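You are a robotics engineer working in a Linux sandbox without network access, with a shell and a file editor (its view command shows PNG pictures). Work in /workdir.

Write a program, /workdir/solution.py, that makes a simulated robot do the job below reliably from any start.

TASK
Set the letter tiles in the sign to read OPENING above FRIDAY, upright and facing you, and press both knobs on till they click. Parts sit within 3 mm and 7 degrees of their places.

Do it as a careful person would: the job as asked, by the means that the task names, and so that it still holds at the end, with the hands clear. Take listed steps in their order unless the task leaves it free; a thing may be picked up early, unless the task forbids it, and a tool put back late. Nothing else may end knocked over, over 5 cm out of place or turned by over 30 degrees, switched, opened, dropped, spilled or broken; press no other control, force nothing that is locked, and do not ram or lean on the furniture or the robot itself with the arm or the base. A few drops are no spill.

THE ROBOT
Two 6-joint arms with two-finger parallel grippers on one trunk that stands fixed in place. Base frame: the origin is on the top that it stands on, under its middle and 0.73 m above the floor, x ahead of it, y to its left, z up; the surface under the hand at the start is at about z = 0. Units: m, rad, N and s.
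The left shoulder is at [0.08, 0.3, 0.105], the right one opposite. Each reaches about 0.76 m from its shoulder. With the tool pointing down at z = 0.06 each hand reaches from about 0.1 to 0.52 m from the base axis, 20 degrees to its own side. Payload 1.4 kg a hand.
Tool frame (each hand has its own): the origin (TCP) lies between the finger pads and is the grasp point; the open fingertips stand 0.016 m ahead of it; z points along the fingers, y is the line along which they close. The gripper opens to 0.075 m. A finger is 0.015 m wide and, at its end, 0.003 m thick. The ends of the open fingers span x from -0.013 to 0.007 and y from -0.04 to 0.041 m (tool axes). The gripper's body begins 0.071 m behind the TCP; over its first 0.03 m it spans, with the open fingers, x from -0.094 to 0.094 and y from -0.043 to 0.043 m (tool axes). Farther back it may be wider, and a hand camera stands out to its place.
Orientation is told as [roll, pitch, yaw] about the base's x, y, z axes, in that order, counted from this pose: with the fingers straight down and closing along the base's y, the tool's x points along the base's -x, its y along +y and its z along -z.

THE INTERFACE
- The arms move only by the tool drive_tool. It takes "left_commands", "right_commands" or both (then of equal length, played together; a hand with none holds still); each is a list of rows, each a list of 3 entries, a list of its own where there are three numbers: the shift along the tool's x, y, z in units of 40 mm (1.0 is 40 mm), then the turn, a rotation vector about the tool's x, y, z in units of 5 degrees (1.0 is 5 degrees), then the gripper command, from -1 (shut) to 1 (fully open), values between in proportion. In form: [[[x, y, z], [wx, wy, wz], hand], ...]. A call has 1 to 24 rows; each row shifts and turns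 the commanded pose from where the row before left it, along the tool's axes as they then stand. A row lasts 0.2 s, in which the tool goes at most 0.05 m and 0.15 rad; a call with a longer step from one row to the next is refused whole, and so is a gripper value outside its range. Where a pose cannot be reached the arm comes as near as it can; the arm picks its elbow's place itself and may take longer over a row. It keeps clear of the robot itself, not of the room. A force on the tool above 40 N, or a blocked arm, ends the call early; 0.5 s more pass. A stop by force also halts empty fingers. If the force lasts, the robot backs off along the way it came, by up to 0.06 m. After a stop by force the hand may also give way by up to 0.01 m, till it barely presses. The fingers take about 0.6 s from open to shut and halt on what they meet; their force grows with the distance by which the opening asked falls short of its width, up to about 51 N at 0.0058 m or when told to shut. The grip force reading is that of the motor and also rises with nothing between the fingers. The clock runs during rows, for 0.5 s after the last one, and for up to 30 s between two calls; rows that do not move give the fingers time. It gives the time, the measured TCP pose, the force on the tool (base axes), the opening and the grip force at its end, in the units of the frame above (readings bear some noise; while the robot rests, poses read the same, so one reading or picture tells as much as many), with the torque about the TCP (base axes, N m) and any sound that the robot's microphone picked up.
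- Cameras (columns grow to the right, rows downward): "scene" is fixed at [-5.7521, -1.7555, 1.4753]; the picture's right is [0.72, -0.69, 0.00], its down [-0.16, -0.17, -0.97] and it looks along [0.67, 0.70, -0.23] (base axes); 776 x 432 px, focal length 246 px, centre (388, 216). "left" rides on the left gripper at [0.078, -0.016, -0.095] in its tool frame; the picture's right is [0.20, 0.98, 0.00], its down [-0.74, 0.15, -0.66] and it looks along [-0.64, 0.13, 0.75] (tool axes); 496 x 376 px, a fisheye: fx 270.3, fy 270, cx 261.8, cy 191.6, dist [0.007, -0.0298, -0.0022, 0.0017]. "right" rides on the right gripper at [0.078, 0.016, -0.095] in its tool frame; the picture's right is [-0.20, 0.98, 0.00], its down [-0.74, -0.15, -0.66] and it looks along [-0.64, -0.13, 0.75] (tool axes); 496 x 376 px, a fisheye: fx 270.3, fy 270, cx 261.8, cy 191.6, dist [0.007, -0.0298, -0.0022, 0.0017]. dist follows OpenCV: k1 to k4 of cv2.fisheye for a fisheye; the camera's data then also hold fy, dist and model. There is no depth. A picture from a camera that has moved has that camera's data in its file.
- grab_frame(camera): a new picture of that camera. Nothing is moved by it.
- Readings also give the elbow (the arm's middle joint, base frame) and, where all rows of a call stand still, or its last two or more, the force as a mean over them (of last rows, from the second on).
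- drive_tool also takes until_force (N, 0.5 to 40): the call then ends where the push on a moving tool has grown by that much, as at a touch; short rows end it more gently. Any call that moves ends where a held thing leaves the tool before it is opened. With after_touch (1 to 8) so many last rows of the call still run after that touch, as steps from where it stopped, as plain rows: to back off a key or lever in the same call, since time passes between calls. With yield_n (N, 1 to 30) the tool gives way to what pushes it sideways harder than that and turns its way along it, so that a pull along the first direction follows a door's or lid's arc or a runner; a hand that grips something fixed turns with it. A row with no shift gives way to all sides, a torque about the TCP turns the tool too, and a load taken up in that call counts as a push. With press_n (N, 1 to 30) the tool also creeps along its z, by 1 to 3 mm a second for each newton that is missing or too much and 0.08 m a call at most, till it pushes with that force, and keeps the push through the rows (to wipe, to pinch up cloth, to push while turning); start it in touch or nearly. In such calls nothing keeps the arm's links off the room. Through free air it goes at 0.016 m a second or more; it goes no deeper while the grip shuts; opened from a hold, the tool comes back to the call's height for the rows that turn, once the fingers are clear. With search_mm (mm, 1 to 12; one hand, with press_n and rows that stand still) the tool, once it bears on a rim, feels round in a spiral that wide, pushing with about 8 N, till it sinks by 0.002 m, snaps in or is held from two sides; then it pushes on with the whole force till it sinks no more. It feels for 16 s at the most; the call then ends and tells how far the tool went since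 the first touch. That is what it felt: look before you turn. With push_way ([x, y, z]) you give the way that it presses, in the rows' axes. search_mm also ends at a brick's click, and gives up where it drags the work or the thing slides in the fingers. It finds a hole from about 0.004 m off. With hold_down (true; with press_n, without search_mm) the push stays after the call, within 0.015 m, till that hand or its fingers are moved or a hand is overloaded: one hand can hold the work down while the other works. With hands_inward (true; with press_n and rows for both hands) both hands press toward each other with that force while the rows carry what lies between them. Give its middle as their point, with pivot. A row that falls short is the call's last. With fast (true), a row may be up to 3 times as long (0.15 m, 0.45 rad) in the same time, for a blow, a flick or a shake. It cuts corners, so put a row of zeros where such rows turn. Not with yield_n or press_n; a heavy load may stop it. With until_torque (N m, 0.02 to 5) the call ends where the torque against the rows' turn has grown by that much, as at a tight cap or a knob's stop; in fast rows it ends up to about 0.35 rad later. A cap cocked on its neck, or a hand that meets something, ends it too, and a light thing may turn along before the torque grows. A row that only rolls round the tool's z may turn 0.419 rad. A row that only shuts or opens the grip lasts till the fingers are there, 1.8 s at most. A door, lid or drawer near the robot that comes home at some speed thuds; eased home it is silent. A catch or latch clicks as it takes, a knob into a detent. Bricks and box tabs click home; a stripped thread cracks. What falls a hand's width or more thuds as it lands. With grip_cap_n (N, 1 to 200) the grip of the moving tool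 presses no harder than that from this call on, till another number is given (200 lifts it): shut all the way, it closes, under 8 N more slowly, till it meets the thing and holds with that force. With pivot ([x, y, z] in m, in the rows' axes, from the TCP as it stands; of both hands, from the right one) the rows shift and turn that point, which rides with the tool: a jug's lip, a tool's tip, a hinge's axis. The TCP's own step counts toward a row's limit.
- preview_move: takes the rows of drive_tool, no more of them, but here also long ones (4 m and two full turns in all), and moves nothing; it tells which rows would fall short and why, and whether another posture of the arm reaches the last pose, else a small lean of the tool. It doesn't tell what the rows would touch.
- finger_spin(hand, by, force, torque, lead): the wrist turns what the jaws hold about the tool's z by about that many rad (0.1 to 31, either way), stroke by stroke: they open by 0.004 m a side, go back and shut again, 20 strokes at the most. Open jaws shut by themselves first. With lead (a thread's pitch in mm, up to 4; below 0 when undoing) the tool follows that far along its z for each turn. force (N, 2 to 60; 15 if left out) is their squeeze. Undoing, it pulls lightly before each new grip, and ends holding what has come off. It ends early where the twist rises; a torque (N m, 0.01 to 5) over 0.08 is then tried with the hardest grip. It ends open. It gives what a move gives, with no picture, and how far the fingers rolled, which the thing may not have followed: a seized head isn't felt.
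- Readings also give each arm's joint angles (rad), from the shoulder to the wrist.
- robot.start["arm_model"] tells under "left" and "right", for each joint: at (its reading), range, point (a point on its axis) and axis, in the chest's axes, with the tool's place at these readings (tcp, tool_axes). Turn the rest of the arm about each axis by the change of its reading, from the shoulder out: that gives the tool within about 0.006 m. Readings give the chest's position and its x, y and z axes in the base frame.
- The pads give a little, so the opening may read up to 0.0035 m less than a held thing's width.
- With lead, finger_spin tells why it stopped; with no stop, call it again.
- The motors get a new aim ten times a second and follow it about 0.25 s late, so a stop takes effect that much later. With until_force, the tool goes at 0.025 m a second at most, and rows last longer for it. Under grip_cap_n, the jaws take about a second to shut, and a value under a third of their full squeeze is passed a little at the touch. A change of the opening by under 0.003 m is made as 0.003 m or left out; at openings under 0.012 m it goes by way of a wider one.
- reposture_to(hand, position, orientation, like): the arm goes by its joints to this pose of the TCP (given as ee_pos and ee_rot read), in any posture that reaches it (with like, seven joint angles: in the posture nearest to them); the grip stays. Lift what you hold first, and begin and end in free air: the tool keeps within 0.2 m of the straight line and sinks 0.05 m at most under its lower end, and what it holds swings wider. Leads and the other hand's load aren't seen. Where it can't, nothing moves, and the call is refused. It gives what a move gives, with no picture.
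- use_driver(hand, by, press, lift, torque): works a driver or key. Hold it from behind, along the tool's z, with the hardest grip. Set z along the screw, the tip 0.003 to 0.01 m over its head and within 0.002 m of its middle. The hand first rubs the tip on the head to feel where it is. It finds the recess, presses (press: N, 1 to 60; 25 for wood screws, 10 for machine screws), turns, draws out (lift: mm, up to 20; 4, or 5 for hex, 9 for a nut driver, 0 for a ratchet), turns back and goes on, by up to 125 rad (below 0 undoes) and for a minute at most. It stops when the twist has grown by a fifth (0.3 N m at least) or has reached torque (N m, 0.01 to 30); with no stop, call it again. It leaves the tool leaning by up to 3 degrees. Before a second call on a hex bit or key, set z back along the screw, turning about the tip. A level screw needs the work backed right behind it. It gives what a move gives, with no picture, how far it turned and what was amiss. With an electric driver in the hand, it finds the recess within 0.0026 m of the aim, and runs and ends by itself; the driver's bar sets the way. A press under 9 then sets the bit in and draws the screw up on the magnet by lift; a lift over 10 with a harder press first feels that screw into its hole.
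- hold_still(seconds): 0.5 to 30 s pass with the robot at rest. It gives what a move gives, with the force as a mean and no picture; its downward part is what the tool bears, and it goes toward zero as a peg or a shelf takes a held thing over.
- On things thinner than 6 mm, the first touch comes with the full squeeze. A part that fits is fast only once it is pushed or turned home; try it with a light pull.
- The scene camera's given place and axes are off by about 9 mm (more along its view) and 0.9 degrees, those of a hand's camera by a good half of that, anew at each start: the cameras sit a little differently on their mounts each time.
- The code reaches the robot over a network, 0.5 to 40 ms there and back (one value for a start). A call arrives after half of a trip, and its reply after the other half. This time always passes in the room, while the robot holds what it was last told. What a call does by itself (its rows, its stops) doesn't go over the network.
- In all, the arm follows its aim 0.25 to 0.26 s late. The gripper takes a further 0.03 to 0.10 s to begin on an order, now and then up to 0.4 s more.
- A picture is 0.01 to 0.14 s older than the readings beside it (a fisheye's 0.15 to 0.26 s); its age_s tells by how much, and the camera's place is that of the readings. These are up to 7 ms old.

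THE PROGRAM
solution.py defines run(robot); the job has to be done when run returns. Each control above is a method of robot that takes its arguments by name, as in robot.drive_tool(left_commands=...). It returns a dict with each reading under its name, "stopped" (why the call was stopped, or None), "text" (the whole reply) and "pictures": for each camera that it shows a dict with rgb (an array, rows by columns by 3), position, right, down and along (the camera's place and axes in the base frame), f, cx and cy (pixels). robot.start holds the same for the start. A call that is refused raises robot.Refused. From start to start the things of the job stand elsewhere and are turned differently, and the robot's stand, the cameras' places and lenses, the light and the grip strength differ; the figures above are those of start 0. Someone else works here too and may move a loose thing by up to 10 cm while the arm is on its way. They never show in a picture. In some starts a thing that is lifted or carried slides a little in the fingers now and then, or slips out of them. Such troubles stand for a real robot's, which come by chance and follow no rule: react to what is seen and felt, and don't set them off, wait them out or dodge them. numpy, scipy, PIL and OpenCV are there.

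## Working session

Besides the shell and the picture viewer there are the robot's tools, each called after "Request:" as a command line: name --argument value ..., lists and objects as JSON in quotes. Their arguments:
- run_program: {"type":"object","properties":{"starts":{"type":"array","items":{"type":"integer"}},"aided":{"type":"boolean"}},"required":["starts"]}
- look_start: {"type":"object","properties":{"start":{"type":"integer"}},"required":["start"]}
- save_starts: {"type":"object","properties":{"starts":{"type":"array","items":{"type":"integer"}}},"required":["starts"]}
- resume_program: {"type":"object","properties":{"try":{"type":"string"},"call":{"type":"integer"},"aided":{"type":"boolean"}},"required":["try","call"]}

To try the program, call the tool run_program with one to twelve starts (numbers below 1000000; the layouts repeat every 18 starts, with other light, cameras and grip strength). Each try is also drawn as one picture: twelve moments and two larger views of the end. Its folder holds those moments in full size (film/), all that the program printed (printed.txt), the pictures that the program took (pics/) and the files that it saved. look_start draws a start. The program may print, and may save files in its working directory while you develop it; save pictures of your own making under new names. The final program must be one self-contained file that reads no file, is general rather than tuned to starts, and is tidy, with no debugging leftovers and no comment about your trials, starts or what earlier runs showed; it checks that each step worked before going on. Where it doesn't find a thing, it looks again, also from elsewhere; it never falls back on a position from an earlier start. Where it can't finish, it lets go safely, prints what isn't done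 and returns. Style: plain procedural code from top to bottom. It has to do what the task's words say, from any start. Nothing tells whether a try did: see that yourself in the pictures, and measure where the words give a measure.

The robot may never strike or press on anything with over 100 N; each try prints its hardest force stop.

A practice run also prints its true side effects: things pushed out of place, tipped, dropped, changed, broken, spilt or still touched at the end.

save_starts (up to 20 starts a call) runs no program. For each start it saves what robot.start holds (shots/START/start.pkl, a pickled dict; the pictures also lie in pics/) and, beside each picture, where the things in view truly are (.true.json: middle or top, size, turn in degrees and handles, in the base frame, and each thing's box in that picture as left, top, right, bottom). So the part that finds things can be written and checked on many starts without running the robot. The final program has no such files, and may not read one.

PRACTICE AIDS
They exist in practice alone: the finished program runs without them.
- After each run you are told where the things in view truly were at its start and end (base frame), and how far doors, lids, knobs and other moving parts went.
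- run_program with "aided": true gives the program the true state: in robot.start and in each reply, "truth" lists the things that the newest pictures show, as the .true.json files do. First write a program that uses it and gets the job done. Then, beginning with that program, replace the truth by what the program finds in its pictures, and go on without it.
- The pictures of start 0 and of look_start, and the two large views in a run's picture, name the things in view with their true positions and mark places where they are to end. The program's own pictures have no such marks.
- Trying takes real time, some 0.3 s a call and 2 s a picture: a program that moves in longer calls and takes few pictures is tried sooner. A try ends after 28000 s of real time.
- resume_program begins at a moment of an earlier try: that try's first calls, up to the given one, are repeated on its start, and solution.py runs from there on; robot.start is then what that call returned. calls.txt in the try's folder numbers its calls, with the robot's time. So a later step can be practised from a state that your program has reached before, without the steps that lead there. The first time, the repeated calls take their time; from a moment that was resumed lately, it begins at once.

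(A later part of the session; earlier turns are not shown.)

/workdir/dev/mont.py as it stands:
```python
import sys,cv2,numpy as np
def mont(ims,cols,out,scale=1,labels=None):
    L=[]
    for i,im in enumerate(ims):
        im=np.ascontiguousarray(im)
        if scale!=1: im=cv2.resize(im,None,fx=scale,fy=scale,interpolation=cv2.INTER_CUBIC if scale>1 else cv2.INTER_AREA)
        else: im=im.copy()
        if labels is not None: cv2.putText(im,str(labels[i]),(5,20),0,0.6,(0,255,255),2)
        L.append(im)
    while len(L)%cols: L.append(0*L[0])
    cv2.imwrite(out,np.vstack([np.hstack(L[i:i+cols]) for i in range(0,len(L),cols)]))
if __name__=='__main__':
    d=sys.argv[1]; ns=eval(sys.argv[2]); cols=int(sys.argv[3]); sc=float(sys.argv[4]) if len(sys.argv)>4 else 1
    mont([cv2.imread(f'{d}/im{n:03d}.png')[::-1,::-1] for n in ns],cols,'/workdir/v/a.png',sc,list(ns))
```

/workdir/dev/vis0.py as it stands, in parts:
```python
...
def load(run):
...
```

Request:
run_program --starts '[0,1,2,3,5,6,7,8,9]' --aided true

```text
start 0: the program ran to its end; ended at 25 s after 39 calls; force stops 0; side effects: none; picture: runs/007_start0/film.png
truly, at the start (base frame, m): letter d tile middle [0.288, 0.147, 0.073], turned -115.0 degrees; letter n tile middle [0.265, 0.099, 0.073], turned -115.0 degrees; letter r tile middle [0.224, 0.177, 0.045], turned -115.0 degrees; letter y tile middle [0.438, -0.493, 0.073], turned -117.0 degrees; letter p tile middle [0.413, -0.541, 0.073], turned -117.0 degrees; letter i tile middle [0.364, -0.638, 0.073], turned -117.0 degrees; letter e tile middle [0.351, -0.509, 0.045], turned -117.0 degrees; letter f tile middle [0.326, -0.558, 0.045], turned -117.0 degrees; letter n tile middle [0.302, -0.606, 0.045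], turned -117.0 degrees; sign knob middle [0.464, 0.139, 0.012], turned -102.0 degrees; sign knob middle [0.225, -0.204, 0.012], turned -161.0 degrees; tile holder middle [0.221, 0.089, 0.026], turned -115.0 degrees; tile holder middle [0.37, -0.549, 0.026], turned -117.0 degrees; sign drawing middle [0.642, 0.112, 0.133], turned -87.0 degrees; letter s tile middle [0.389, -0.589, 0.073], turned -117.0 degrees; letter carton middle [0.65, -0.6, 0.04], turned -84.0 degrees
truly, at the end (base frame, m): letter i tile middle [0.218, 0.001, 0.073], turned -115.0 degrees; letter r tile middle [0.224, 0.177, 0.045], turned -115.0 degrees; letter g tile middle [0.201, 0.129, 0.045], turned -115.0 degrees; letter o tile middle [0.178, 0.08, 0.045], turned -115.0 degrees; sign knob middle [0.464, 0.139, 0.012], turned -102.0 degrees; sign knob middle [0.225, -0.204, 0.012], turned -161.0 degrees; tile holder middle [0.221, 0.089, 0.026], turned -115.0 degrees

start 1: the program ran to its end; ended at 24 s after 39 calls; force stops 0; side effects: none; picture: runs/007_start1/film.png
truly, at the start (base frame, m): letter n tile middle [0.434, 0.341, 0.073], turned -124.0 degrees; letter a tile middle [0.409, 0.294, 0.073], turned -124.0 degrees; letter i tile middle [0.379, 0.249, 0.073], turned -124.0 degrees; letter r tile middle [0.411, 0.422, 0.045], turned -124.0 degrees; letter g tile middle [0.381, 0.377, 0.045], turned -124.0 degrees; letter o tile middle [0.351, 0.333, 0.045], turned -124.0 degrees; letter y tile middle [0.509, -0.243, 0.073], turned -117.0 degrees; letter p tile middle [0.485, -0.291, 0.073], turned -117.0 degrees; letter i tile middle [0.437, -0.388, 0.073], turned -117.0 degrees; letter e tile middle [0.423, -0.26, 0.045], turned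 -117.0 degrees; letter f tile middle [0.398, -0.308, 0.045], turned -117.0 degrees; letter n tile middle [0.374, -0.357, 0.045], turned -117.0 degrees; sign knob middle [0.427, 0.009, 0.012], turned -77.0 degrees; sign knob middle [0.237, -0.364, 0.012], turned -68.0 degrees; letter s tile middle [0.461, -0.34, 0.073], turned -117.0 degrees; tile holder middle [0.395, 0.336, 0.026], turned -124.0 degrees
truly, at the end (base frame, m): letter d tile middle [0.469, 0.384, 0.073], turned -124.0 degrees; letter n tile middle [0.434, 0.341, 0.073], turned -124.0 degrees; letter i tile middle [0.379, 0.249, 0.073], turned -124.0 degrees; letter r tile middle [0.411, 0.422, 0.045], turned -124.0 degrees; letter g tile middle [0.381, 0.377, 0.045], turned -124.0 degrees; letter o tile middle [0.351, 0.333, 0.045], turned -124.0 degrees; letter y tile middle [0.509, -0.243, 0.073], turned -117.0 degrees; letter p tile middle [0.485, -0.291, 0.073], turned -117.0 degrees; letter e tile middle [0.423, -0.26, 0.045], turned -117.0 degrees; letter f tile middle [0.398, -0.308, 0.045], turned -117.0 degrees; sign knob middle [0.427, 0.009, 0.012], turned -77.0 degrees; tile holder middle [0.395, 0.336, 0.026], turned -124.0 degrees; tile holder middle [0.442, -0.3, 0.026], turned -117.0 degrees

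start 2: the program ran to its end; ended at 24 s after 39 calls; force stops 0; side effects: none; picture: runs/007_start2/film.png
truly, at the start (base frame, m): letter d tile middle [0.301, 0.33, 0.073], turned -94.0 degrees; letter n tile middle [0.296, 0.275, 0.073], turned -95.0 degrees; letter a tile middle [0.292, 0.221, 0.073], turned -95.0 degrees; letter i tile middle [0.287, 0.168, 0.073], turned -95.0 degrees; letter r tile middle [0.23, 0.335, 0.045], turned -95.0 degrees; letter g tile middle [0.226, 0.281, 0.045], turned -95.0 degrees; letter o tile middle [0.222, 0.227, 0.045], turned -95.0 degrees; letter y tile middle [0.28, -0.401, 0.073], turned -80.0 degrees; letter p tile middle [0.289, -0.454, 0.073], turned -80.0 degrees; letter i tile middle [0.307, -0.56, 0.073], turned -80.0 degrees; letter e tile middle [0.22, -0.466, 0.045], turned -80.0 degrees; letter f tile middle [0.229, -0.519, 0.045], turned -80.0 degrees; letter n tile middle [0.238, -0.572, 0.045], turned -80.0 degrees; sign knob middle [0.334, 0.43, 0.012], turned -45.0 degrees; letter s tile middle [0.298, -0.507, 0.073], turned -80.0 degrees; tile holder middle [0.259, -0.487, 0.026], turned -80.0 degrees
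truly, at the end (base frame, m): letter d tile middle [0.301, 0.33, 0.073], turned -94.0 degrees; letter a tile middle [0.292, 0.221, 0.073], turned -95.0 degrees; letter i tile middle [0.287, 0.168, 0.073], turned -95.0 degrees; letter r tile middle [0.23, 0.335, 0.045], turned -95.0 degrees; letter g tile middle [0.226, 0.281, 0.045], turned -95.0 degrees; letter o tile middle [0.222, 0.227, 0.045], turned -95.0 degrees; sign knob middle [0.334, 0.43, 0.012], turned -45.0 degrees; tile holder middle [0.259, 0.251, 0.026], turned -95.0 degrees

start 3: the program ran to its end; ended at 24 s after 39 calls; force stops 0; side effects: none; picture: runs/007_start3/film.png
truly, at the start (base frame, m): letter d tile middle [0.291, 0.331, 0.073], turned -98.0 degrees; letter n tile middle [0.283, 0.277, 0.073], turned -98.0 degrees; letter a tile middle [0.275, 0.224, 0.073], turned -98.0 degrees; letter i tile middle [0.267, 0.17, 0.073], turned -98.0 degrees; letter r tile middle [0.222, 0.341, 0.045], turned -98.0 degrees; letter g tile middle [0.214, 0.288, 0.045], turned -98.0 degrees; letter y tile middle [0.373, -0.424, 0.073], turned -117.0 degrees; letter p tile middle [0.349, -0.472, 0.073], turned -117.0 degrees; letter i tile middle [0.301, -0.569, 0.073], turned -117.0 degrees; letter e tile middle [0.286, -0.441, 0.045], turned -117.0 degrees; letter f tile middle [0.262, -0.489, 0.045], turned -117.0 degrees; letter n tile middle [0.238, -0.538, 0.045], turned -117.0 degrees; sign knob middle [0.44, 0.229, 0.012], turned -144.0 degrees; letter s tile middle [0.325, -0.521, 0.073], turned -117.0 degrees; tile holder middle [0.305, -0.481, 0.026], turned -117.0 degrees; tile holder middle [0.245, 0.256, 0.026], turned -98.0 degrees
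truly, at the end (base frame, m): letter i tile middle [0.267, 0.17, 0.073], turned -98.0 degrees; letter r tile middle [0.222, 0.341, 0.045], turned -98.0 degrees; letter g tile middle [0.214, 0.288, 0.045], turned -98.0 degrees; letter o tile middle [0.206, 0.234, 0.045], turned -98.0 degrees; tile holder middle [0.245, 0.256, 0.026], turned -98.0 degrees

start 5: the program ran to its end; ended at 24 s after 39 calls; force stops 0; side effects: none; picture: runs/007_start5/film.png
truly, at the start (base frame, m): letter d tile middle [0.274, 0.311, 0.073], turned -105.0 degrees; letter n tile middle [0.26, 0.259, 0.073], turned -105.0 degrees; letter a tile middle [0.246, 0.207, 0.073], turned -105.0 degrees; letter i tile middle [0.232, 0.155, 0.073], turned -105.0 degrees; letter r tile middle [0.207, 0.329, 0.045], turned -105.0 degrees; letter g tile middle [0.193, 0.277, 0.045], turned -105.0 degrees; letter o tile middle [0.178, 0.225, 0.045], turned -105.0 degrees; letter y tile middle [0.324, -0.368, 0.073], turned -76.0 degrees; letter p tile middle [0.342, -0.418, 0.073], turned -76.0 degrees; letter i tile middle [0.364, -0.525, 0.073], turned -76.0 degrees; letter e tile middle [0.27, -0.437, 0.045], turned -76.0 degrees; letter f tile middle [0.283, -0.49, 0.045], turned -76.0 degrees; letter n tile middle [0.296, -0.542, 0.045], turned -76.0 degrees; sign knob middle [0.223, -0.024, 0.012], turned -122.0 degrees; sign knob middle [0.375, -0.611, 0.012], turned -100.0 degrees; tile holder middle [0.219, 0.242, 0.026], turned -105.0 degrees
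truly, at the end (base frame, m): letter d tile middle [0.274, 0.311, 0.073], turned -105.0 degrees; letter n tile middle [0.26, 0.259, 0.073], turned -105.0 degrees; letter a tile middle [0.246, 0.207, 0.073], turned -105.0 degrees; letter i tile middle [0.232, 0.155, 0.073], turned -105.0 degrees; letter r tile middle [0.207, 0.329, 0.045], turned -105.0 degrees; letter g tile middle [0.193, 0.277, 0.045], turned -105.0 degrees; letter o tile middle [0.178, 0.225, 0.045], turned -105.0 degrees; letter y tile middle [0.324, -0.368, 0.073], turned -76.0 degrees; letter p tile middle [0.342, -0.418, 0.073], turned -76.0 degrees; letter i tile middle [0.364, -0.525, 0.073], turned -76.0 degrees; letter e tile middle [0.27, -0.437, 0.045], turned -76.0 degrees; letter f tile middle [0.283, -0.49, 0.045], turned -76.0 degrees; letter n tile middle [0.296, -0.542, 0.045], turned -76.0 degrees; sign knob middle [0.223, -0.024, 0.012], turned -122.0 degrees; sign knob middle [0.375, -0.611, 0.012], turned -100.0 degrees; tile holder middle [0.219, 0.242, 0.026], turned -105.0 degrees

start 6: the program ran to its end; ended at 25 s after 39 calls; force stops 0; side effects: none; picture: runs/007_start6/film.png
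truly, at the start (base frame, m): letter d tile middle [0.291, 0.66, 0.073], turned -94.0 degrees; letter n tile middle [0.287, 0.606, 0.073], turned -94.0 degrees; letter a tile middle [0.283, 0.552, 0.073], turned -94.0 degrees; letter i tile middle [0.279, 0.498, 0.073], turned -94.0 degrees; letter r tile middle [0.221, 0.665, 0.045], turned -94.0 degrees; letter g tile middle [0.217, 0.611, 0.045], turned -94.0 degrees; letter o tile middle [0.213, 0.557, 0.045], turned -94.0 degrees; letter y tile middle [0.481, -0.127, 0.073], turned -125.0 degrees; letter p tile middle [0.45, -0.171, 0.073], turned -125.0 degrees; letter i tile middle [0.387, -0.259, 0.073], turned -125.0 degrees; letter e tile middle [0.392, -0.131, 0.045], turned -125.0 degrees; letter f tile middle [0.361, -0.175, 0.045], turned -125.0 degrees; letter n tile middle [0.33, -0.219, 0.045], turned -125.0 degrees; sign knob middle [0.414, 0.401, 0.012], turned 21.0 degrees; sign knob middle [0.417, 0.173, 0.012], turned 41.0 degrees; letter s tile middle [0.418, -0.215, 0.073], turned -125.0 degrees
truly, at the end (base frame, m): letter d tile middle [0.291, 0.66, 0.073], turned -94.0 degrees; letter n tile middle [0.287, 0.606, 0.073], turned -94.0 degrees; letter a tile middle [0.283, 0.552, 0.073], turned -94.0 degrees; letter i tile middle [0.279, 0.498, 0.073], turned -94.0 degrees; letter r tile middle [0.221, 0.665, 0.045], turned -94.0 degrees; letter g tile middle [0.217, 0.611, 0.045], turned -94.0 degrees; letter o tile middle [0.213, 0.557, 0.045], turned -94.0 degrees; letter y tile middle [0.481, -0.127, 0.073], turned -125.0 degrees; letter p tile middle [0.45, -0.171, 0.073], turned -125.0 degrees; letter i tile middle [0.387, -0.259, 0.073], turned -125.0 degrees; letter e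 tile middle [0.392, -0.131, 0.045], turned -125.0 degrees; letter f tile middle [0.361, -0.175, 0.045], turned -125.0 degrees; letter n tile middle [0.33, -0.219, 0.045], turned -125.0 degrees; sign knob middle [0.414, 0.401, 0.012], turned 21.0 degrees; sign knob middle [0.417, 0.173, 0.012], turned 41.0 degrees; tile holder middle [0.25, 0.582, 0.026], turned -94.0 degrees

start 7: the program ran to its end; ended at 24 s after 39 calls; force stops 0; side effects: none; picture: runs/007_start7/film.png
truly, at the start (base frame, m): letter d tile middle [0.439, 0.353, 0.073], turned -87.0 degrees; letter n tile middle [0.441, 0.299, 0.073], turned -87.0 degrees; letter a tile middle [0.444, 0.247, 0.073], turned -87.0 degrees; letter i tile middle [0.446, 0.192, 0.073], turned -87.0 degrees; letter r tile middle [0.369, 0.35, 0.045], turned -87.0 degrees; letter g tile middle [0.371, 0.296, 0.045], turned -87.0 degrees; letter o tile middle [0.374, 0.242, 0.045], turned -87.0 degrees; letter y tile middle [0.287, -0.417, 0.073], turned -93.0 degrees; letter p tile middle [0.285, -0.471, 0.073], turned -93.0 degrees; letter i tile middle [0.28, -0.579, 0.073], turned -93.0 degrees; letter e tile middle [0.215, -0.468, 0.045], turned -93.0 degrees; letter f tile middle [0.213, -0.522, 0.045], turned -93.0 degrees; letter n tile middle [0.21, -0.576, 0.045], turned -93.0 degrees; sign knob middle [0.332, 0.143, 0.012], turned 147.0 degrees; sign knob middle [0.401, -0.241, 0.012], turned -25.0 degrees; tile holder middle [0.408, 0.271, 0.026], turned -87.0 degrees
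truly, at the end (base frame, m): letter d tile middle [0.439, 0.353, 0.073], turned -87.0 degrees; letter n tile middle [0.441, 0.299, 0.073], turned -87.0 degrees; letter a tile middle [0.444, 0.247, 0.073], turned -87.0 degrees; letter i tile middle [0.446, 0.192, 0.073], turned -87.0 degrees; letter r tile middle [0.369, 0.35, 0.045], turned -87.0 degrees; letter g tile middle [0.371, 0.296, 0.045], turned -87.0 degrees; letter o tile middle [0.374, 0.242, 0.045], turned -87.0 degrees; letter y tile middle [0.287, -0.417, 0.073], turned -93.0 degrees; letter p tile middle [0.285, -0.471, 0.073], turned -93.0 degrees; sign knob middle [0.332, 0.143, 0.012], turned 147.0 degrees; sign knob middle [0.401, -0.241, 0.012], turned -25.0 degrees; tile holder middle [0.408, 0.271, 0.026], turned -87.0 degrees

start 8: the program ran to its end; ended at 25 s after 39 calls; force stops 0; side effects: none; picture: runs/007_start8/film.png
truly, at the start (base frame, m): letter d tile middle [0.295, 0.146, 0.073], turned -120.0 degrees; letter n tile middle [0.267, 0.099, 0.073], turned -120.0 degrees; letter a tile middle [0.24, 0.053, 0.073], turned -120.0 degrees; letter i tile middle [0.213, 0.006, 0.073], turned -120.0 degrees; letter r tile middle [0.234, 0.181, 0.045], turned -120.0 degrees; letter g tile middle [0.207, 0.135, 0.045], turned -120.0 degrees; letter o tile middle [0.18, 0.088, 0.045], turned -120.0 degrees; letter y tile middle [0.342, -0.473, 0.073], turned -101.0 degrees; letter p tile middle [0.332, -0.526, 0.073], turned -101.0 degrees; letter i tile middle [0.31, -0.631, 0.073], turned -101.0 degrees; letter e tile middle [0.263, -0.512, 0.045], turned -101.0 degrees; letter f tile middle [0.252, -0.565, 0.045], turned -101.0 degrees; letter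 n tile middle [0.242, -0.618, 0.045], turned -101.0 degrees; sign knob middle [0.338, 0.294, 0.012], turned -133.0 degrees; sign drawing middle [0.542, 0.146, 0.133], turned -97.0 degrees; tile holder middle [0.223, 0.094, 0.026], turned -120.0 degrees
truly, at the end (base frame, m): letter d tile middle [0.295, 0.146, 0.073], turned -120.0 degrees; letter n tile middle [0.267, 0.099, 0.073], turned -120.0 degrees; letter a tile middle [0.24, 0.053, 0.073], turned -120.0 degrees; letter i tile middle [0.213, 0.006, 0.073], turned -120.0 degrees; letter r tile middle [0.234, 0.181, 0.045], turned -120.0 degrees; letter g tile middle [0.207, 0.135, 0.045], turned -120.0 degrees; letter o tile middle [0.18, 0.088, 0.045], turned -120.0 degrees; letter y tile middle [0.342, -0.473, 0.073], turned -101.0 degrees; letter p tile middle [0.332, -0.526, 0.073], turned -101.0 degrees; letter e tile middle [0.263, -0.512, 0.045], turned -101.0 degrees; sign knob middle [0.338, 0.294, 0.012], turned -133.0 degrees; tile holder middle [0.223, 0.094, 0.026], turned -120.0 degrees; sign drawing middle [0.542, 0.146, 0.133], turned -97.0 degrees

start 9: the program ran to its end; ended at 25 s after 39 calls; force stops 0; side effects: none; picture: runs/007_start9/film.png
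truly, at the start (base frame, m): letter d tile middle [0.407, 0.202, 0.073], turned -108.0 degrees; letter n tile middle [0.39, 0.151, 0.073], turned -108.0 degrees; letter a tile middle [0.374, 0.099, 0.073], turned -108.0 degrees; letter i tile middle [0.357, 0.048, 0.073], turned -108.0 degrees; letter r tile middle [0.341, 0.224, 0.045], turned -108.0 degrees; letter g tile middle [0.324, 0.172, 0.045], turned -108.0 degrees; letter o tile middle [0.307, 0.121, 0.045], turned -108.0 degrees; letter y tile middle [0.394, -0.501, 0.073], turned -119.0 degrees; letter p tile middle [0.367, -0.548, 0.073], turned -119.0 degrees; letter i tile middle [0.315, -0.642, 0.073], turned -119.0 degrees; letter e tile middle [0.306, -0.514, 0.045], turned -119.0 degrees; letter f tile middle [0.28, -0.561, 0.045], turned -119.0 degrees; letter n tile middle [0.254, -0.608, 0.045], turned -119.0 degrees; sign knob middle [0.224, -0.115, 0.012], turned 44.0 degrees; sign knob middle [0.377, -0.319, 0.012], turned 20.0 degrees; tile holder middle [0.349, 0.136, 0.026], turned -108.0 degrees
truly, at the end (base frame, m): letter d tile middle [0.407, 0.202, 0.073], turned -108.0 degrees; letter n tile middle [0.39, 0.151, 0.073], turned -108.0 degrees; letter a tile middle [0.374, 0.099, 0.073], turned -108.0 degrees; letter i tile middle [0.357, 0.048, 0.073], turned -108.0 degrees; letter r tile middle [0.341, 0.224, 0.045], turned -108.0 degrees; letter g tile middle [0.324, 0.172, 0.045], turned -108.0 degrees; letter o tile middle [0.307, 0.121, 0.045], turned -108.0 degrees; letter e tile middle [0.306, -0.514, 0.045], turned -119.0 degrees; sign knob middle [0.224, -0.115, 0.012], turned 44.0 degrees; tile holder middle [0.349, 0.136, 0.026], turned -108.0 degrees
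```

Request:
run_program --starts '[4,10,11,12,13,14,15,16,35]' --aided true

```text
start 4: the program ran to its end; ended at 24 s after 39 calls; force stops 0; side effects: none; picture: runs/008_start4/film.png
truly, at the start (base frame, m): letter d tile middle [0.349, 0.382, 0.073], turned -54.0 degrees; letter n tile middle [0.38, 0.338, 0.073], turned -54.0 degrees; letter a tile middle [0.412, 0.294, 0.073], turned -54.0 degrees; letter i tile middle [0.439, 0.249, 0.073], turned -54.0 degrees; letter r tile middle [0.292, 0.341, 0.045], turned -54.0 degrees; letter g tile middle [0.324, 0.297, 0.045], turned -54.0 degrees; letter o tile middle [0.355, 0.253, 0.045], turned -54.0 degrees; letter y tile middle [0.436, -0.403, 0.073], turned -85.0 degrees; letter p tile middle [0.44, -0.457, 0.073], turned -85.0 degrees; letter i tile middle [0.449, -0.564, 0.073], turned -85.0 degrees; letter e tile middle [0.37, -0.463, 0.045], turned -85.0 degrees; letter f tile middle [0.375, -0.516, 0.045], turned -85.0 degrees; letter n tile middle [0.379, -0.57, 0.045], turned -85.0 degrees; sign knob middle [0.212, 0.0, 0.012], turned -75.0 degrees; sign knob middle [0.298, -0.262, 0.024], turned -33.0 degrees; tile holder middle [0.368, 0.295, 0.026], turned -54.0 degrees
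truly, at the end (base frame, m): letter d tile middle [0.349, 0.382, 0.073], turned -54.0 degrees; letter n tile middle [0.38, 0.338, 0.073], turned -54.0 degrees; letter a tile middle [0.412, 0.294, 0.073], turned -54.0 degrees; letter i tile middle [0.439, 0.249, 0.073], turned -54.0 degrees; letter r tile middle [0.292, 0.341, 0.045], turned -54.0 degrees; letter g tile middle [0.324, 0.297, 0.045], turned -54.0 degrees; letter o tile middle [0.355, 0.253, 0.045], turned -54.0 degrees; letter e tile middle [0.37, -0.463, 0.045], turned -85.0 degrees; letter f tile middle [0.375, -0.516, 0.045], turned -85.0 degrees; sign knob middle [0.212, 0.0, 0.012], turned -75.0 degrees; sign knob middle [0.298, -0.262, 0.024], turned -33.0 degrees; tile holder middle [0.368, 0.295, 0.026], turned -54.0 degrees

start 10: the program ran to its end; ended at 24 s after 39 calls; force stops 0; side effects: none; picture: runs/008_start10/film.png
truly, at the start (base frame, m): letter d tile middle [0.318, 0.28, 0.073], turned -127.0 degrees; letter n tile middle [0.285, 0.237, 0.073], turned -127.0 degrees; letter a tile middle [0.253, 0.194, 0.073], turned -127.0 degrees; letter i tile middle [0.22, 0.151, 0.073], turned -127.0 degrees; letter r tile middle [0.262, 0.322, 0.045], turned -127.0 degrees; letter g tile middle [0.23, 0.279, 0.045], turned -127.0 degrees; letter o tile middle [0.197, 0.236, 0.045], turned -127.0 degrees; letter y tile middle [0.261, -0.458, 0.073], turned -70.0 degrees; letter p tile middle [0.279, -0.509, 0.073], turned -70.0 degrees; letter i tile middle [0.316, -0.61, 0.073], turned -70.0 degrees; letter e tile middle [0.214, -0.533, 0.045], turned -70.0 degrees; letter f tile middle [0.232, -0.583, 0.045], turned -70.0 degrees; letter n tile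 middle [0.25, -0.634, 0.045], turned -70.0 degrees; sign knob middle [0.429, 0.025, 0.012], turned 14.0 degrees; sign knob middle [0.398, -0.255, 0.012], turned 114.0 degrees; tile holder middle [0.241, 0.236, 0.026], turned -127.0 degrees
truly, at the end (base frame, m): letter d tile middle [0.318, 0.28, 0.073], turned -127.0 degrees; letter n tile middle [0.285, 0.237, 0.073], turned -127.0 degrees; letter a tile middle [0.253, 0.194, 0.073], turned -127.0 degrees; letter i tile middle [0.22, 0.151, 0.073], turned -127.0 degrees; letter r tile middle [0.262, 0.322, 0.045], turned -127.0 degrees; letter g tile middle [0.23, 0.279, 0.045], turned -127.0 degrees; letter o tile middle [0.197, 0.236, 0.045], turned -127.0 degrees; letter y tile middle [0.261, -0.458, 0.073], turned -70.0 degrees; letter p tile middle [0.279, -0.509, 0.073], turned -70.0 degrees; sign knob middle [0.429, 0.025, 0.012], turned 14.0 degrees; sign knob middle [0.398, -0.255, 0.012], turned 114.0 degrees; tile holder middle [0.241, 0.236, 0.026], turned -127.0 degrees

start 11: the program ran to its end; ended at 24 s after 39 calls; force stops 0; side effects: none; picture: runs/008_start11/film.png
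truly, at the start (base frame, m): letter d tile middle [0.479, 0.297, 0.073], turned -104.0 degrees; letter n tile middle [0.466, 0.245, 0.073], turned -104.0 degrees; letter a tile middle [0.453, 0.192, 0.073], turned -104.0 degrees; letter i tile middle [0.44, 0.14, 0.073], turned -104.0 degrees; letter r tile middle [0.411, 0.314, 0.045], turned -104.0 degrees; letter g tile middle [0.398, 0.261, 0.045], turned -104.0 degrees; letter o tile middle [0.385, 0.209, 0.045], turned -104.0 degrees; letter y tile middle [0.471, -0.253, 0.073], turned -83.0 degrees; letter p tile middle [0.477, -0.307, 0.073], turned -83.0 degrees; letter i tile middle [0.489, -0.414, 0.073], turned -83.0 degrees; letter e tile middle [0.407, -0.315, 0.045], turned -83.0 degrees; letter f tile middle [0.413, -0.369, 0.045], turned -83.0 degrees; letter n tile middle [0.42, -0.422, 0.045], turned -83.0 degrees; sign knob middle [0.416, 0.039, 0.012], turned 5.0 degrees; sign knob middle [0.428, -0.579, 0.012], turned -161.0 degrees; tile holder middle [0.425, 0.227, 0.026], turned -104.0 degrees
truly, at the end (base frame, m): letter d tile middle [0.479, 0.297, 0.073], turned -104.0 degrees; letter n tile middle [0.466, 0.245, 0.073], turned -104.0 degrees; letter a tile middle [0.453, 0.192, 0.073], turned -104.0 degrees; letter i tile middle [0.44, 0.14, 0.073], turned -104.0 degrees; letter r tile middle [0.411, 0.314, 0.045], turned -104.0 degrees; letter g tile middle [0.398, 0.261, 0.045], turned -104.0 degrees; letter o tile middle [0.385, 0.209, 0.045], turned -104.0 degrees; letter y tile middle [0.471, -0.253, 0.073], turned -83.0 degrees; sign knob middle [0.416, 0.039, 0.012], turned 5.0 degrees; tile holder middle [0.425, 0.227, 0.026], turned -104.0 degrees

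start 12: the program ran to its end; ended at 25 s after 39 calls; force stops 0; side effects: none; picture: runs/008_start12/film.png
truly, at the start (base frame, m): letter d tile middle [0.381, 0.195, 0.073], turned -111.0 degrees; letter n tile middle [0.362, 0.144, 0.073], turned -111.0 degrees; letter a tile middle [0.342, 0.094, 0.073], turned -111.0 degrees; letter i tile middle [0.323, 0.043, 0.073], turned -111.0 degrees; letter r tile middle [0.316, 0.22, 0.045], turned -111.0 degrees; letter g tile middle [0.296, 0.169, 0.045], turned -111.0 degrees; letter o tile middle [0.277, 0.119, 0.045], turned -111.0 degrees; letter y tile middle [0.214, -0.452, 0.073], turned -88.0 degrees; letter p tile middle [0.216, -0.506, 0.073], turned -88.0 degrees; letter i tile middle [0.219, -0.614, 0.073], turned -88.0 degrees; letter e tile middle [0.146, -0.508, 0.045], turned -88.0 degrees; letter f tile middle [0.147, -0.562, 0.045], turned -88.0 degrees; letter n tile middle [0.149, -0.616, 0.045], turned -88.0 degrees; sign knob middle [0.213, 0.315, 0.012], turned 16.0 degrees; sign knob middle [0.324, -0.438, 0.012], turned 101.0 degrees; sign drawing middle [0.538, 0.148, 0.133], turned -94.0 degrees
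truly, at the end (base frame, m): letter d tile middle [0.381, 0.195, 0.073], turned -111.0 degrees; letter n tile middle [0.362, 0.144, 0.073], turned -111.0 degrees; letter a tile middle [0.342, 0.094, 0.073], turned -111.0 degrees; letter i tile middle [0.323, 0.043, 0.073], turned -111.0 degrees; letter r tile middle [0.316, 0.22, 0.045], turned -111.0 degrees; letter g tile middle [0.296, 0.169, 0.045], turned -111.0 degrees; letter o tile middle [0.277, 0.119, 0.045], turned -111.0 degrees; letter y tile middle [0.214, -0.452, 0.073], turned -88.0 degrees; sign knob middle [0.213, 0.315, 0.012], turned 16.0 degrees; sign knob middle [0.324, -0.438, 0.012], turned 101.0 degrees; tile holder middle [0.319, 0.132, 0.026], turned -111.0 degrees; sign drawing middle [0.538, 0.148, 0.133], turned -94.0 degrees

start 13: the program ran to its end; ended at 25 s after 39 calls; force stops 0; side effects: none; picture: runs/008_start13/film.png
truly, at the start (base frame, m): letter d tile middle [0.342, 0.227, 0.073], turned -108.0 degrees; letter n tile middle [0.325, 0.176, 0.073], turned -108.0 degrees; letter a tile middle [0.309, 0.125, 0.073], turned -108.0 degrees; letter i tile middle [0.292, 0.073, 0.073], turned -108.0 degrees; letter r tile middle [0.275, 0.249, 0.045], turned -108.0 degrees; letter g tile middle [0.259, 0.197, 0.045], turned -108.0 degrees; letter o tile middle [0.242, 0.146, 0.045], turned -108.0 degrees; letter y tile middle [0.503, -0.467, 0.073], turned -100.0 degrees; letter p tile middle [0.494, -0.52, 0.073], turned -100.0 degrees; letter i tile middle [0.475, -0.627, 0.073], turned -100.0 degrees; letter e tile middle [0.425, -0.508, 0.045], turned -100.0 degrees; letter f tile middle [0.415, -0.561, 0.045], turned -100.0 degrees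; letter n tile middle [0.406, -0.614, 0.045], turned -100.0 degrees; sign knob middle [0.39, -0.176, 0.012], turned -141.0 degrees; sign knob middle [0.311, -0.296, 0.024], turned -21.0 degrees; tile holder middle [0.284, 0.161, 0.026], turned -108.0 degrees
truly, at the end (base frame, m): letter d tile middle [0.342, 0.227, 0.073], turned -108.0 degrees; letter n tile middle [0.325, 0.176, 0.073], turned -108.0 degrees; letter a tile middle [0.309, 0.125, 0.073], turned -108.0 degrees; letter i tile middle [0.292, 0.073, 0.073], turned -108.0 degrees; letter r tile middle [0.275, 0.249, 0.045], turned -108.0 degrees; letter g tile middle [0.259, 0.197, 0.045], turned -108.0 degrees; letter o tile middle [0.242, 0.146, 0.045], turned -108.0 degrees; sign knob middle [0.39, -0.176, 0.012], turned -141.0 degrees; sign knob middle [0.311, -0.296, 0.024], turned -21.0 degrees; tile holder middle [0.284, 0.161, 0.026], turned -108.0 degrees; sign drawing middle [0.538, 0.124, 0.133], turned -90.0 degrees

start 14: the program ran to its end; ended at 24 s after 39 calls; force stops 0; side effects: none; picture: runs/008_start14/film.png
truly, at the start (base frame, m): letter d tile middle [0.466, 0.42, 0.073], turned -87.0 degrees; letter n tile middle [0.468, 0.366, 0.073], turned -87.0 degrees; letter a tile middle [0.471, 0.312, 0.073], turned -87.0 degrees; letter i tile middle [0.473, 0.258, 0.073], turned -87.0 degrees; letter r tile middle [0.396, 0.417, 0.045], turned -87.0 degrees; letter g tile middle [0.398, 0.363, 0.045], turned -87.0 degrees; letter o tile middle [0.401, 0.309, 0.045], turned -87.0 degrees; letter y tile middle [0.525, -0.218, 0.073], turned -110.0 degrees; letter p tile middle [0.506, -0.268, 0.073], turned -110.0 degrees; letter i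 tile middle [0.469, -0.37, 0.073], turned -110.0 degrees; letter e tile middle [0.44, -0.244, 0.045], turned -110.0 degrees; letter f tile middle [0.422, -0.295, 0.045], turned -110.0 degrees; letter n tile middle [0.403, -0.345, 0.045], turned -110.0 degrees; sign knob middle [0.367, 0.218, 0.012], turned -82.0 degrees; letter s tile middle [0.487, -0.319, 0.073], turned -110.0 degrees; tile holder middle [0.434, 0.337, 0.026], turned -87.0 degrees
truly, at the end (base frame, m): letter d tile middle [0.466, 0.42, 0.073], turned -87.0 degrees; letter r tile middle [0.396, 0.417, 0.045], turned -87.0 degrees; letter g tile middle [0.398, 0.363, 0.045], turned -87.0 degrees; letter o tile middle [0.401, 0.309, 0.045], turned -87.0 degrees; letter y tile middle [0.525, -0.218, 0.073], turned -110.0 degrees; letter p tile middle [0.506, -0.268, 0.073], turned -110.0 degrees; letter e tile middle [0.44, -0.244, 0.045], turned -110.0 degrees; letter f tile middle [0.422, -0.295, 0.045], turned -110.0 degrees; sign knob middle [0.208, 0.045, 0.012], turned 35.0 degrees; tile holder middle [0.434, 0.337, 0.026], turned -87.0 degrees; tile holder middle [0.464, -0.282, 0.026], turned -110.0 degrees

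start 15: the program ran to its end; ended at 24 s after 39 calls; force stops 0; side effects: none; picture: runs/008_start15/film.png
truly, at the start (base frame, m): letter d tile middle [0.302, 0.658, 0.073], turned -92.0 degrees; letter n tile middle [0.301, 0.604, 0.073], turned -92.0 degrees; letter a tile middle [0.299, 0.55, 0.073], turned -92.0 degrees; letter i tile middle [0.297, 0.497, 0.073], turned -92.0 degrees; letter r tile middle [0.232, 0.661, 0.045], turned -92.0 degrees; letter g tile middle [0.231, 0.607, 0.045], turned -92.0 degrees; letter o tile middle [0.229, 0.553, 0.045], turned -92.0 degrees; letter y tile middle [0.279, -0.076, 0.073], turned -67.0 degrees; letter p tile middle [0.3, -0.126, 0.073], turned -67.0 degrees; letter i tile middle [0.342, -0.225, 0.073], turned -67.0 degrees; letter e tile middle [0.235, -0.153, 0.045], turned -67.0 degrees; letter f tile middle [0.256, -0.203, 0.045], turned -67.0 degrees; letter n tile middle [0.277, -0.252, 0.045], turned -67.0 degrees; sign knob middle [0.445, 0.213, 0.012], turned -138.0 degrees; sign knob middle [0.472, -0.062, 0.012], turned -108.0 degrees; letter s tile middle [0.321, -0.175, 0.073], turned -67.0 degrees
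truly, at the end (base frame, m): letter d tile middle [0.302, 0.658, 0.073], turned -92.0 degrees; letter n tile middle [0.301, 0.604, 0.073], turned -92.0 degrees; letter a tile middle [0.299, 0.55, 0.073], turned -92.0 degrees; letter i tile middle [0.297, 0.497, 0.073], turned -92.0 degrees; letter r tile middle [0.232, 0.661, 0.045], turned -92.0 degrees; letter g tile middle [0.231, 0.607, 0.045], turned -92.0 degrees; letter o tile middle [0.229, 0.553, 0.045], turned -92.0 degrees; letter y tile middle [0.279, -0.076, 0.073], turned -67.0 degrees; letter p tile middle [0.3, -0.126, 0.073], turned -67.0 degrees; letter i tile middle [0.342, -0.225, 0.073], turned -67.0 degrees; letter e tile middle [0.235, -0.153, 0.045], turned -67.0 degrees; letter f tile middle [0.256, -0.203, 0.045], turned -67.0 degrees; letter n tile middle [0.277, -0.252, 0.045], turned -67.0 degrees; sign knob middle [0.445, 0.213, 0.012], turned -138.0 degrees; sign knob middle [0.472, -0.062, 0.012], turned -108.0 degrees; tile holder middle [0.265, 0.579, 0.026], turned -92.0 degrees

start 16: the program ran to its end; ended at 25 s after 39 calls; force stops 0; side effects: none; picture: runs/008_start16/film.png
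truly, at the start (base frame, m): letter d tile middle [0.402, 0.428, 0.073], turned -82.0 degrees; letter n tile middle [0.409, 0.374, 0.073], turned -82.0 degrees; letter a tile middle [0.411, 0.32, 0.073], turned -82.0 degrees; letter i tile middle [0.424, 0.268, 0.073], turned -82.0 degrees; letter r tile middle [0.333, 0.418, 0.045], turned -82.0 degrees; letter g tile middle [0.34, 0.365, 0.045], turned -82.0 degrees; letter o tile middle [0.347, 0.311, 0.045], turned -82.0 degrees; letter y tile middle [0.509, -0.196, 0.073], turned -126.0 degrees; letter p tile middle [0.477, -0.24, 0.073], turned -126.0 degrees; letter i tile middle [0.41, -0.325, 0.073], turned -126.0 degrees; letter e tile middle [0.421, -0.199, 0.045], turned -126.0 degrees; letter f tile middle [0.389, -0.243, 0.045], turned -126.0 degrees; letter n tile middle [0.358, -0.287, 0.045], turned -126.0 degrees; sign knob middle [0.344, 0.497, 0.012], turned -140.0 degrees; sign knob middle [0.313, 0.008, 0.024], turned -5.0 degrees; letter s tile middle [0.446, -0.284, 0.073], turned -126.0 degrees
truly, at the end (base frame, m): letter d tile middle [0.402, 0.428, 0.073], turned -82.0 degrees; letter n tile middle [0.409, 0.374, 0.073], turned -82.0 degrees; letter a tile middle [0.411, 0.32, 0.073], turned -82.0 degrees; letter i tile middle [0.424, 0.268, 0.073], turned -82.0 degrees; letter r tile middle [0.333, 0.418, 0.045], turned -82.0 degrees; letter g tile middle [0.34, 0.365, 0.045], turned -82.0 degrees; letter o tile middle [0.347, 0.311, 0.045], turned -82.0 degrees; letter y tile middle [0.509, -0.196, 0.073], turned -126.0 degrees; letter p tile middle [0.477, -0.24, 0.073], turned -126.0 degrees; letter i tile middle [0.41, -0.325, 0.073], turned -126.0 degrees; letter e tile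 middle [0.421, -0.199, 0.045], turned -126.0 degrees; letter f tile middle [0.389, -0.243, 0.045], turned -126.0 degrees; letter n tile middle [0.358, -0.287, 0.045], turned -126.0 degrees; sign knob middle [0.344, 0.497, 0.012], turned -140.0 degrees; sign knob middle [0.313, 0.008, 0.024], turned -5.0 degrees; tile holder middle [0.378, 0.343, 0.026], turned -82.0 degrees

start 35: the program ran to its end; ended at 25 s after 39 calls; force stops 0; side effects: none; picture: runs/008_start35/film.png
truly, at the start (base frame, m): letter d tile middle [0.351, 0.428, 0.073], turned -120.0 degrees; letter n tile middle [0.323, 0.381, 0.073], turned -120.0 degrees; letter a tile middle [0.297, 0.335, 0.073], turned -120.0 degrees; letter i tile middle [0.27, 0.288, 0.073], turned -120.0 degrees; letter r tile middle [0.289, 0.463, 0.045], turned -120.0 degrees; letter g tile middle [0.263, 0.416, 0.045], turned -120.0 degrees; letter o tile middle [0.236, 0.369, 0.045], turned -120.0 degrees; letter y tile middle [0.459, -0.268, 0.073], turned -95.0 degrees; letter p tile middle [0.454, -0.322, 0.073], turned -95.0 degrees; letter i tile middle [0.444, -0.429, 0.073], turned -95.0 degrees; letter e tile middle [0.384, -0.315, 0.045], turned -95.0 degrees; letter f tile middle [0.379, -0.369, 0.045], turned -95.0 degrees; letter n tile middle [0.374, -0.423, 0.045], turned -95.0 degrees; sign knob middle [0.203, 0.17, 0.012], turned -148.0 degrees; sign knob middle [0.243, -0.273, 0.012], turned -29.0 degrees; letter s tile middle [0.449, -0.375, 0.073], turned -95.0 degrees
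truly, at the end (base frame, m): letter d tile middle [0.351, 0.428, 0.073], turned -120.0 degrees; letter n tile middle [0.323, 0.381, 0.073], turned -120.0 degrees; letter a tile middle [0.297, 0.335, 0.073], turned -120.0 degrees; letter i tile middle [0.27, 0.288, 0.073], turned -120.0 degrees; letter r tile middle [0.289, 0.463, 0.045], turned -120.0 degrees; letter g tile middle [0.263, 0.416, 0.045], turned -120.0 degrees; letter o tile middle [0.236, 0.369, 0.045], turned -120.0 degrees; letter y tile middle [0.459, -0.268, 0.073], turned -95.0 degrees; letter e tile middle [0.384, -0.315, 0.045], turned -95.0 degrees; letter f tile middle [0.379, -0.369, 0.045], turned -95.0 degrees; letter n tile middle [0.374, -0.423, 0.045], turned -95.0 degrees; sign knob middle [0.203, 0.17, 0.012], turned -148.0 degrees; sign knob middle [0.243, -0.273, 0.012], turned -29.0 degrees; tile holder middle [0.28, 0.375, 0.026], turned -120.0 degrees; tile holder middle [0.417, -0.345, 0.026], turned -95.0 degrees
```

```bash
cd /workdir; python3 dev/mont.py runs/007_start0 "[3,5,7,9,11,13,4,6,8,10,12,14,23,21,19,17,15,1,24,22,20,18,16,2]" 6 0.66
```

```text
(no output)
```

View /workdir/v/a.png

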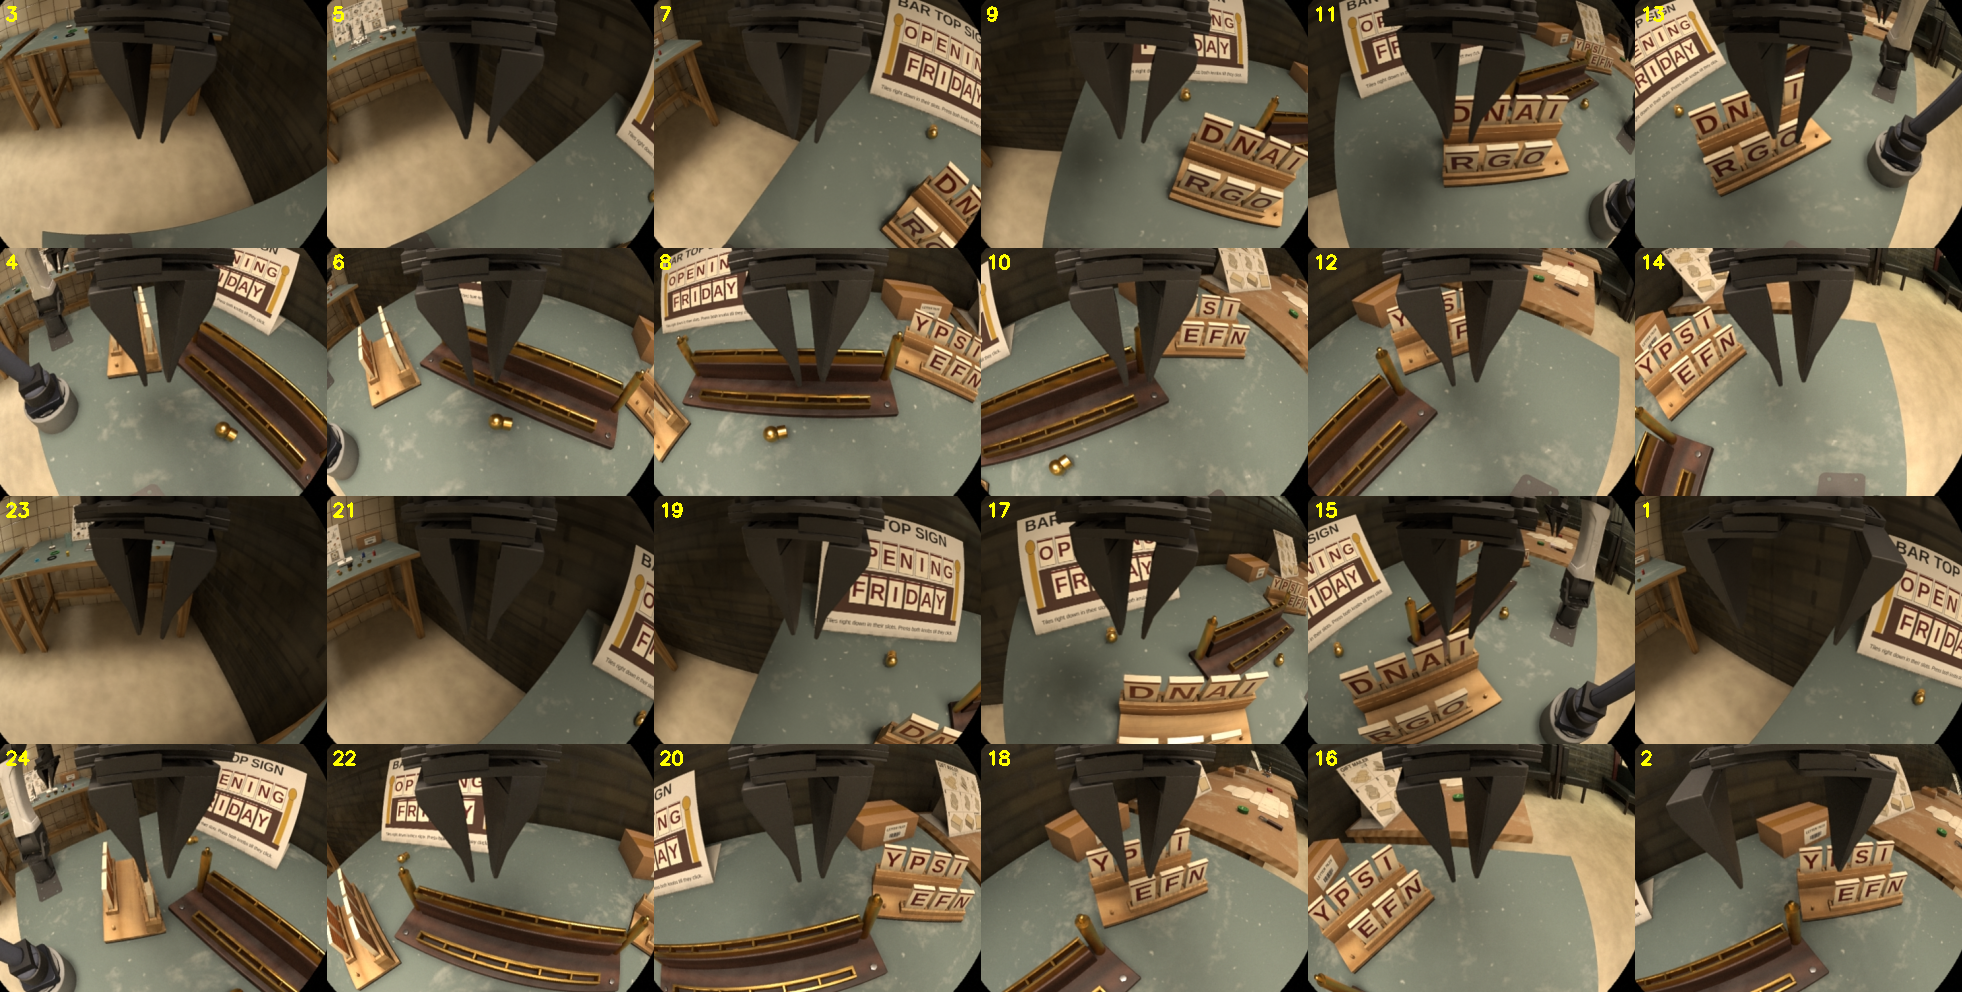

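```bash
cd /workdir/dev; cat > data.py <<'E'
from vis0 import *
RUNS={**{s:f'007_start{s}' for s in (0,1,2,3,5,6,7,8,9)},**{s%18:f'008_start{s}' for s in (4,10,11,12,13,14,15,16,35)}}
RUNS=dict(sorted(RUNS.items()))
def truth(P):
    T={}
    for d in P.values():
        for t in d['truth'] or []: T[(t['name'],tuple(np.round(t['centre'],2)))]=t
    return list(T.values())
E
cat > t2.py <<'E'
from data import *
from mont import mont
ims=[]
for s,run in RUNS.items():
    P=load(run)
    for h in SIDE:
        o=[]
        for n,d in P.items():
            if d['h']!=h or d['tag']=='open': continue
            f=np.log(cv2.GaussianBlur(d['im'][...,::-1].astype(np.float32),(0,0),2)+6)[::4,::4]
            F=np.dstack([f[...,0]-f[...,1],f[...,1]-f[...,2],f[...,1]]); S=F.reshape(-1,3); S=S[S[:,2]>3.7]
            low=np.percentile(S[:,0],3); k=S[:,0]<low+0.05
            o.append(np.r_[np.median(S[k],0),k.sum(),np.median(F[5:14,45:70].reshape(-1,3),0)])
        o=np.array(o); k=o[:,3]>1500
        if s%3==0: print(s,h,k.sum(),'table',o[k,:3].mean(0).round(2),o[k,:3].std(0).round(3),'hand',o[:,4:].mean(0).round(2),o[:,4:].std(0).round(3))
    ims.append(P[7 if s not in(0,8,9,12,13,3) else 8]['im'])
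mont(ims,6,'../v/a.png',0.66,list(RUNS))
E
python3 t2.py
```

```text
0 left 9 table [-0.01  0.17  4.7 ] [0.002 0.002 0.072] hand [0.15 0.26 3.51] [0.008 0.018 0.102]
0 right 11 table [-0.01  0.15  4.93] [0.002 0.003 0.058] hand [0.13 0.22 3.84] [0.006 0.009 0.085]
3 left 10 table [-0.04  0.05  4.7 ] [0.002 0.003 0.13 ] hand [0.13 0.13 3.53] [0.008 0.009 0.114]
3 right 11 table [-0.06  0.05  4.9 ] [0.006 0.009 0.037] hand [0.11 0.16 3.62] [0.006 0.017 0.116]
6 left 11 table [-0.07  0.07  4.76] [0.004 0.002 0.063] hand [0.1  0.14 3.45] [0.006 0.01  0.097]
6 right 9 table [-0.05  0.08  5.46] [0.019 0.042 0.062] hand [0.1  0.14 4.24] [0.004 0.01  0.087]
9 left 6 table [-0.05  0.13  4.77] [0.002 0.001 0.049] hand [0.1  0.21 3.64] [0.005 0.008 0.108]
9 right 11 table [-0.06  0.12  4.81] [0.003 0.003 0.095] hand [0.09 0.21 3.63] [0.007 0.009 0.111]
12 left 7 table [-0.06  0.09  4.88] [0.003 0.003 0.078] hand [0.1  0.17 3.66] [0.013 0.024 0.128]
12 right 11 table [-0.04  0.11  4.91] [0.008 0.005 0.056] hand [0.13 0.19 3.66] [0.007 0.015 0.098]
15 left 11 table [-0.08  0.12  4.98] [0.002 0.007 0.104] hand [0.08 0.22 3.65] [0.009 0.013 0.077]
15 right 9 table [-0.04  0.14  4.96] [0.035 0.022 0.249] hand [0.09 0.21 3.73] [0.005 0.01  0.123]
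```

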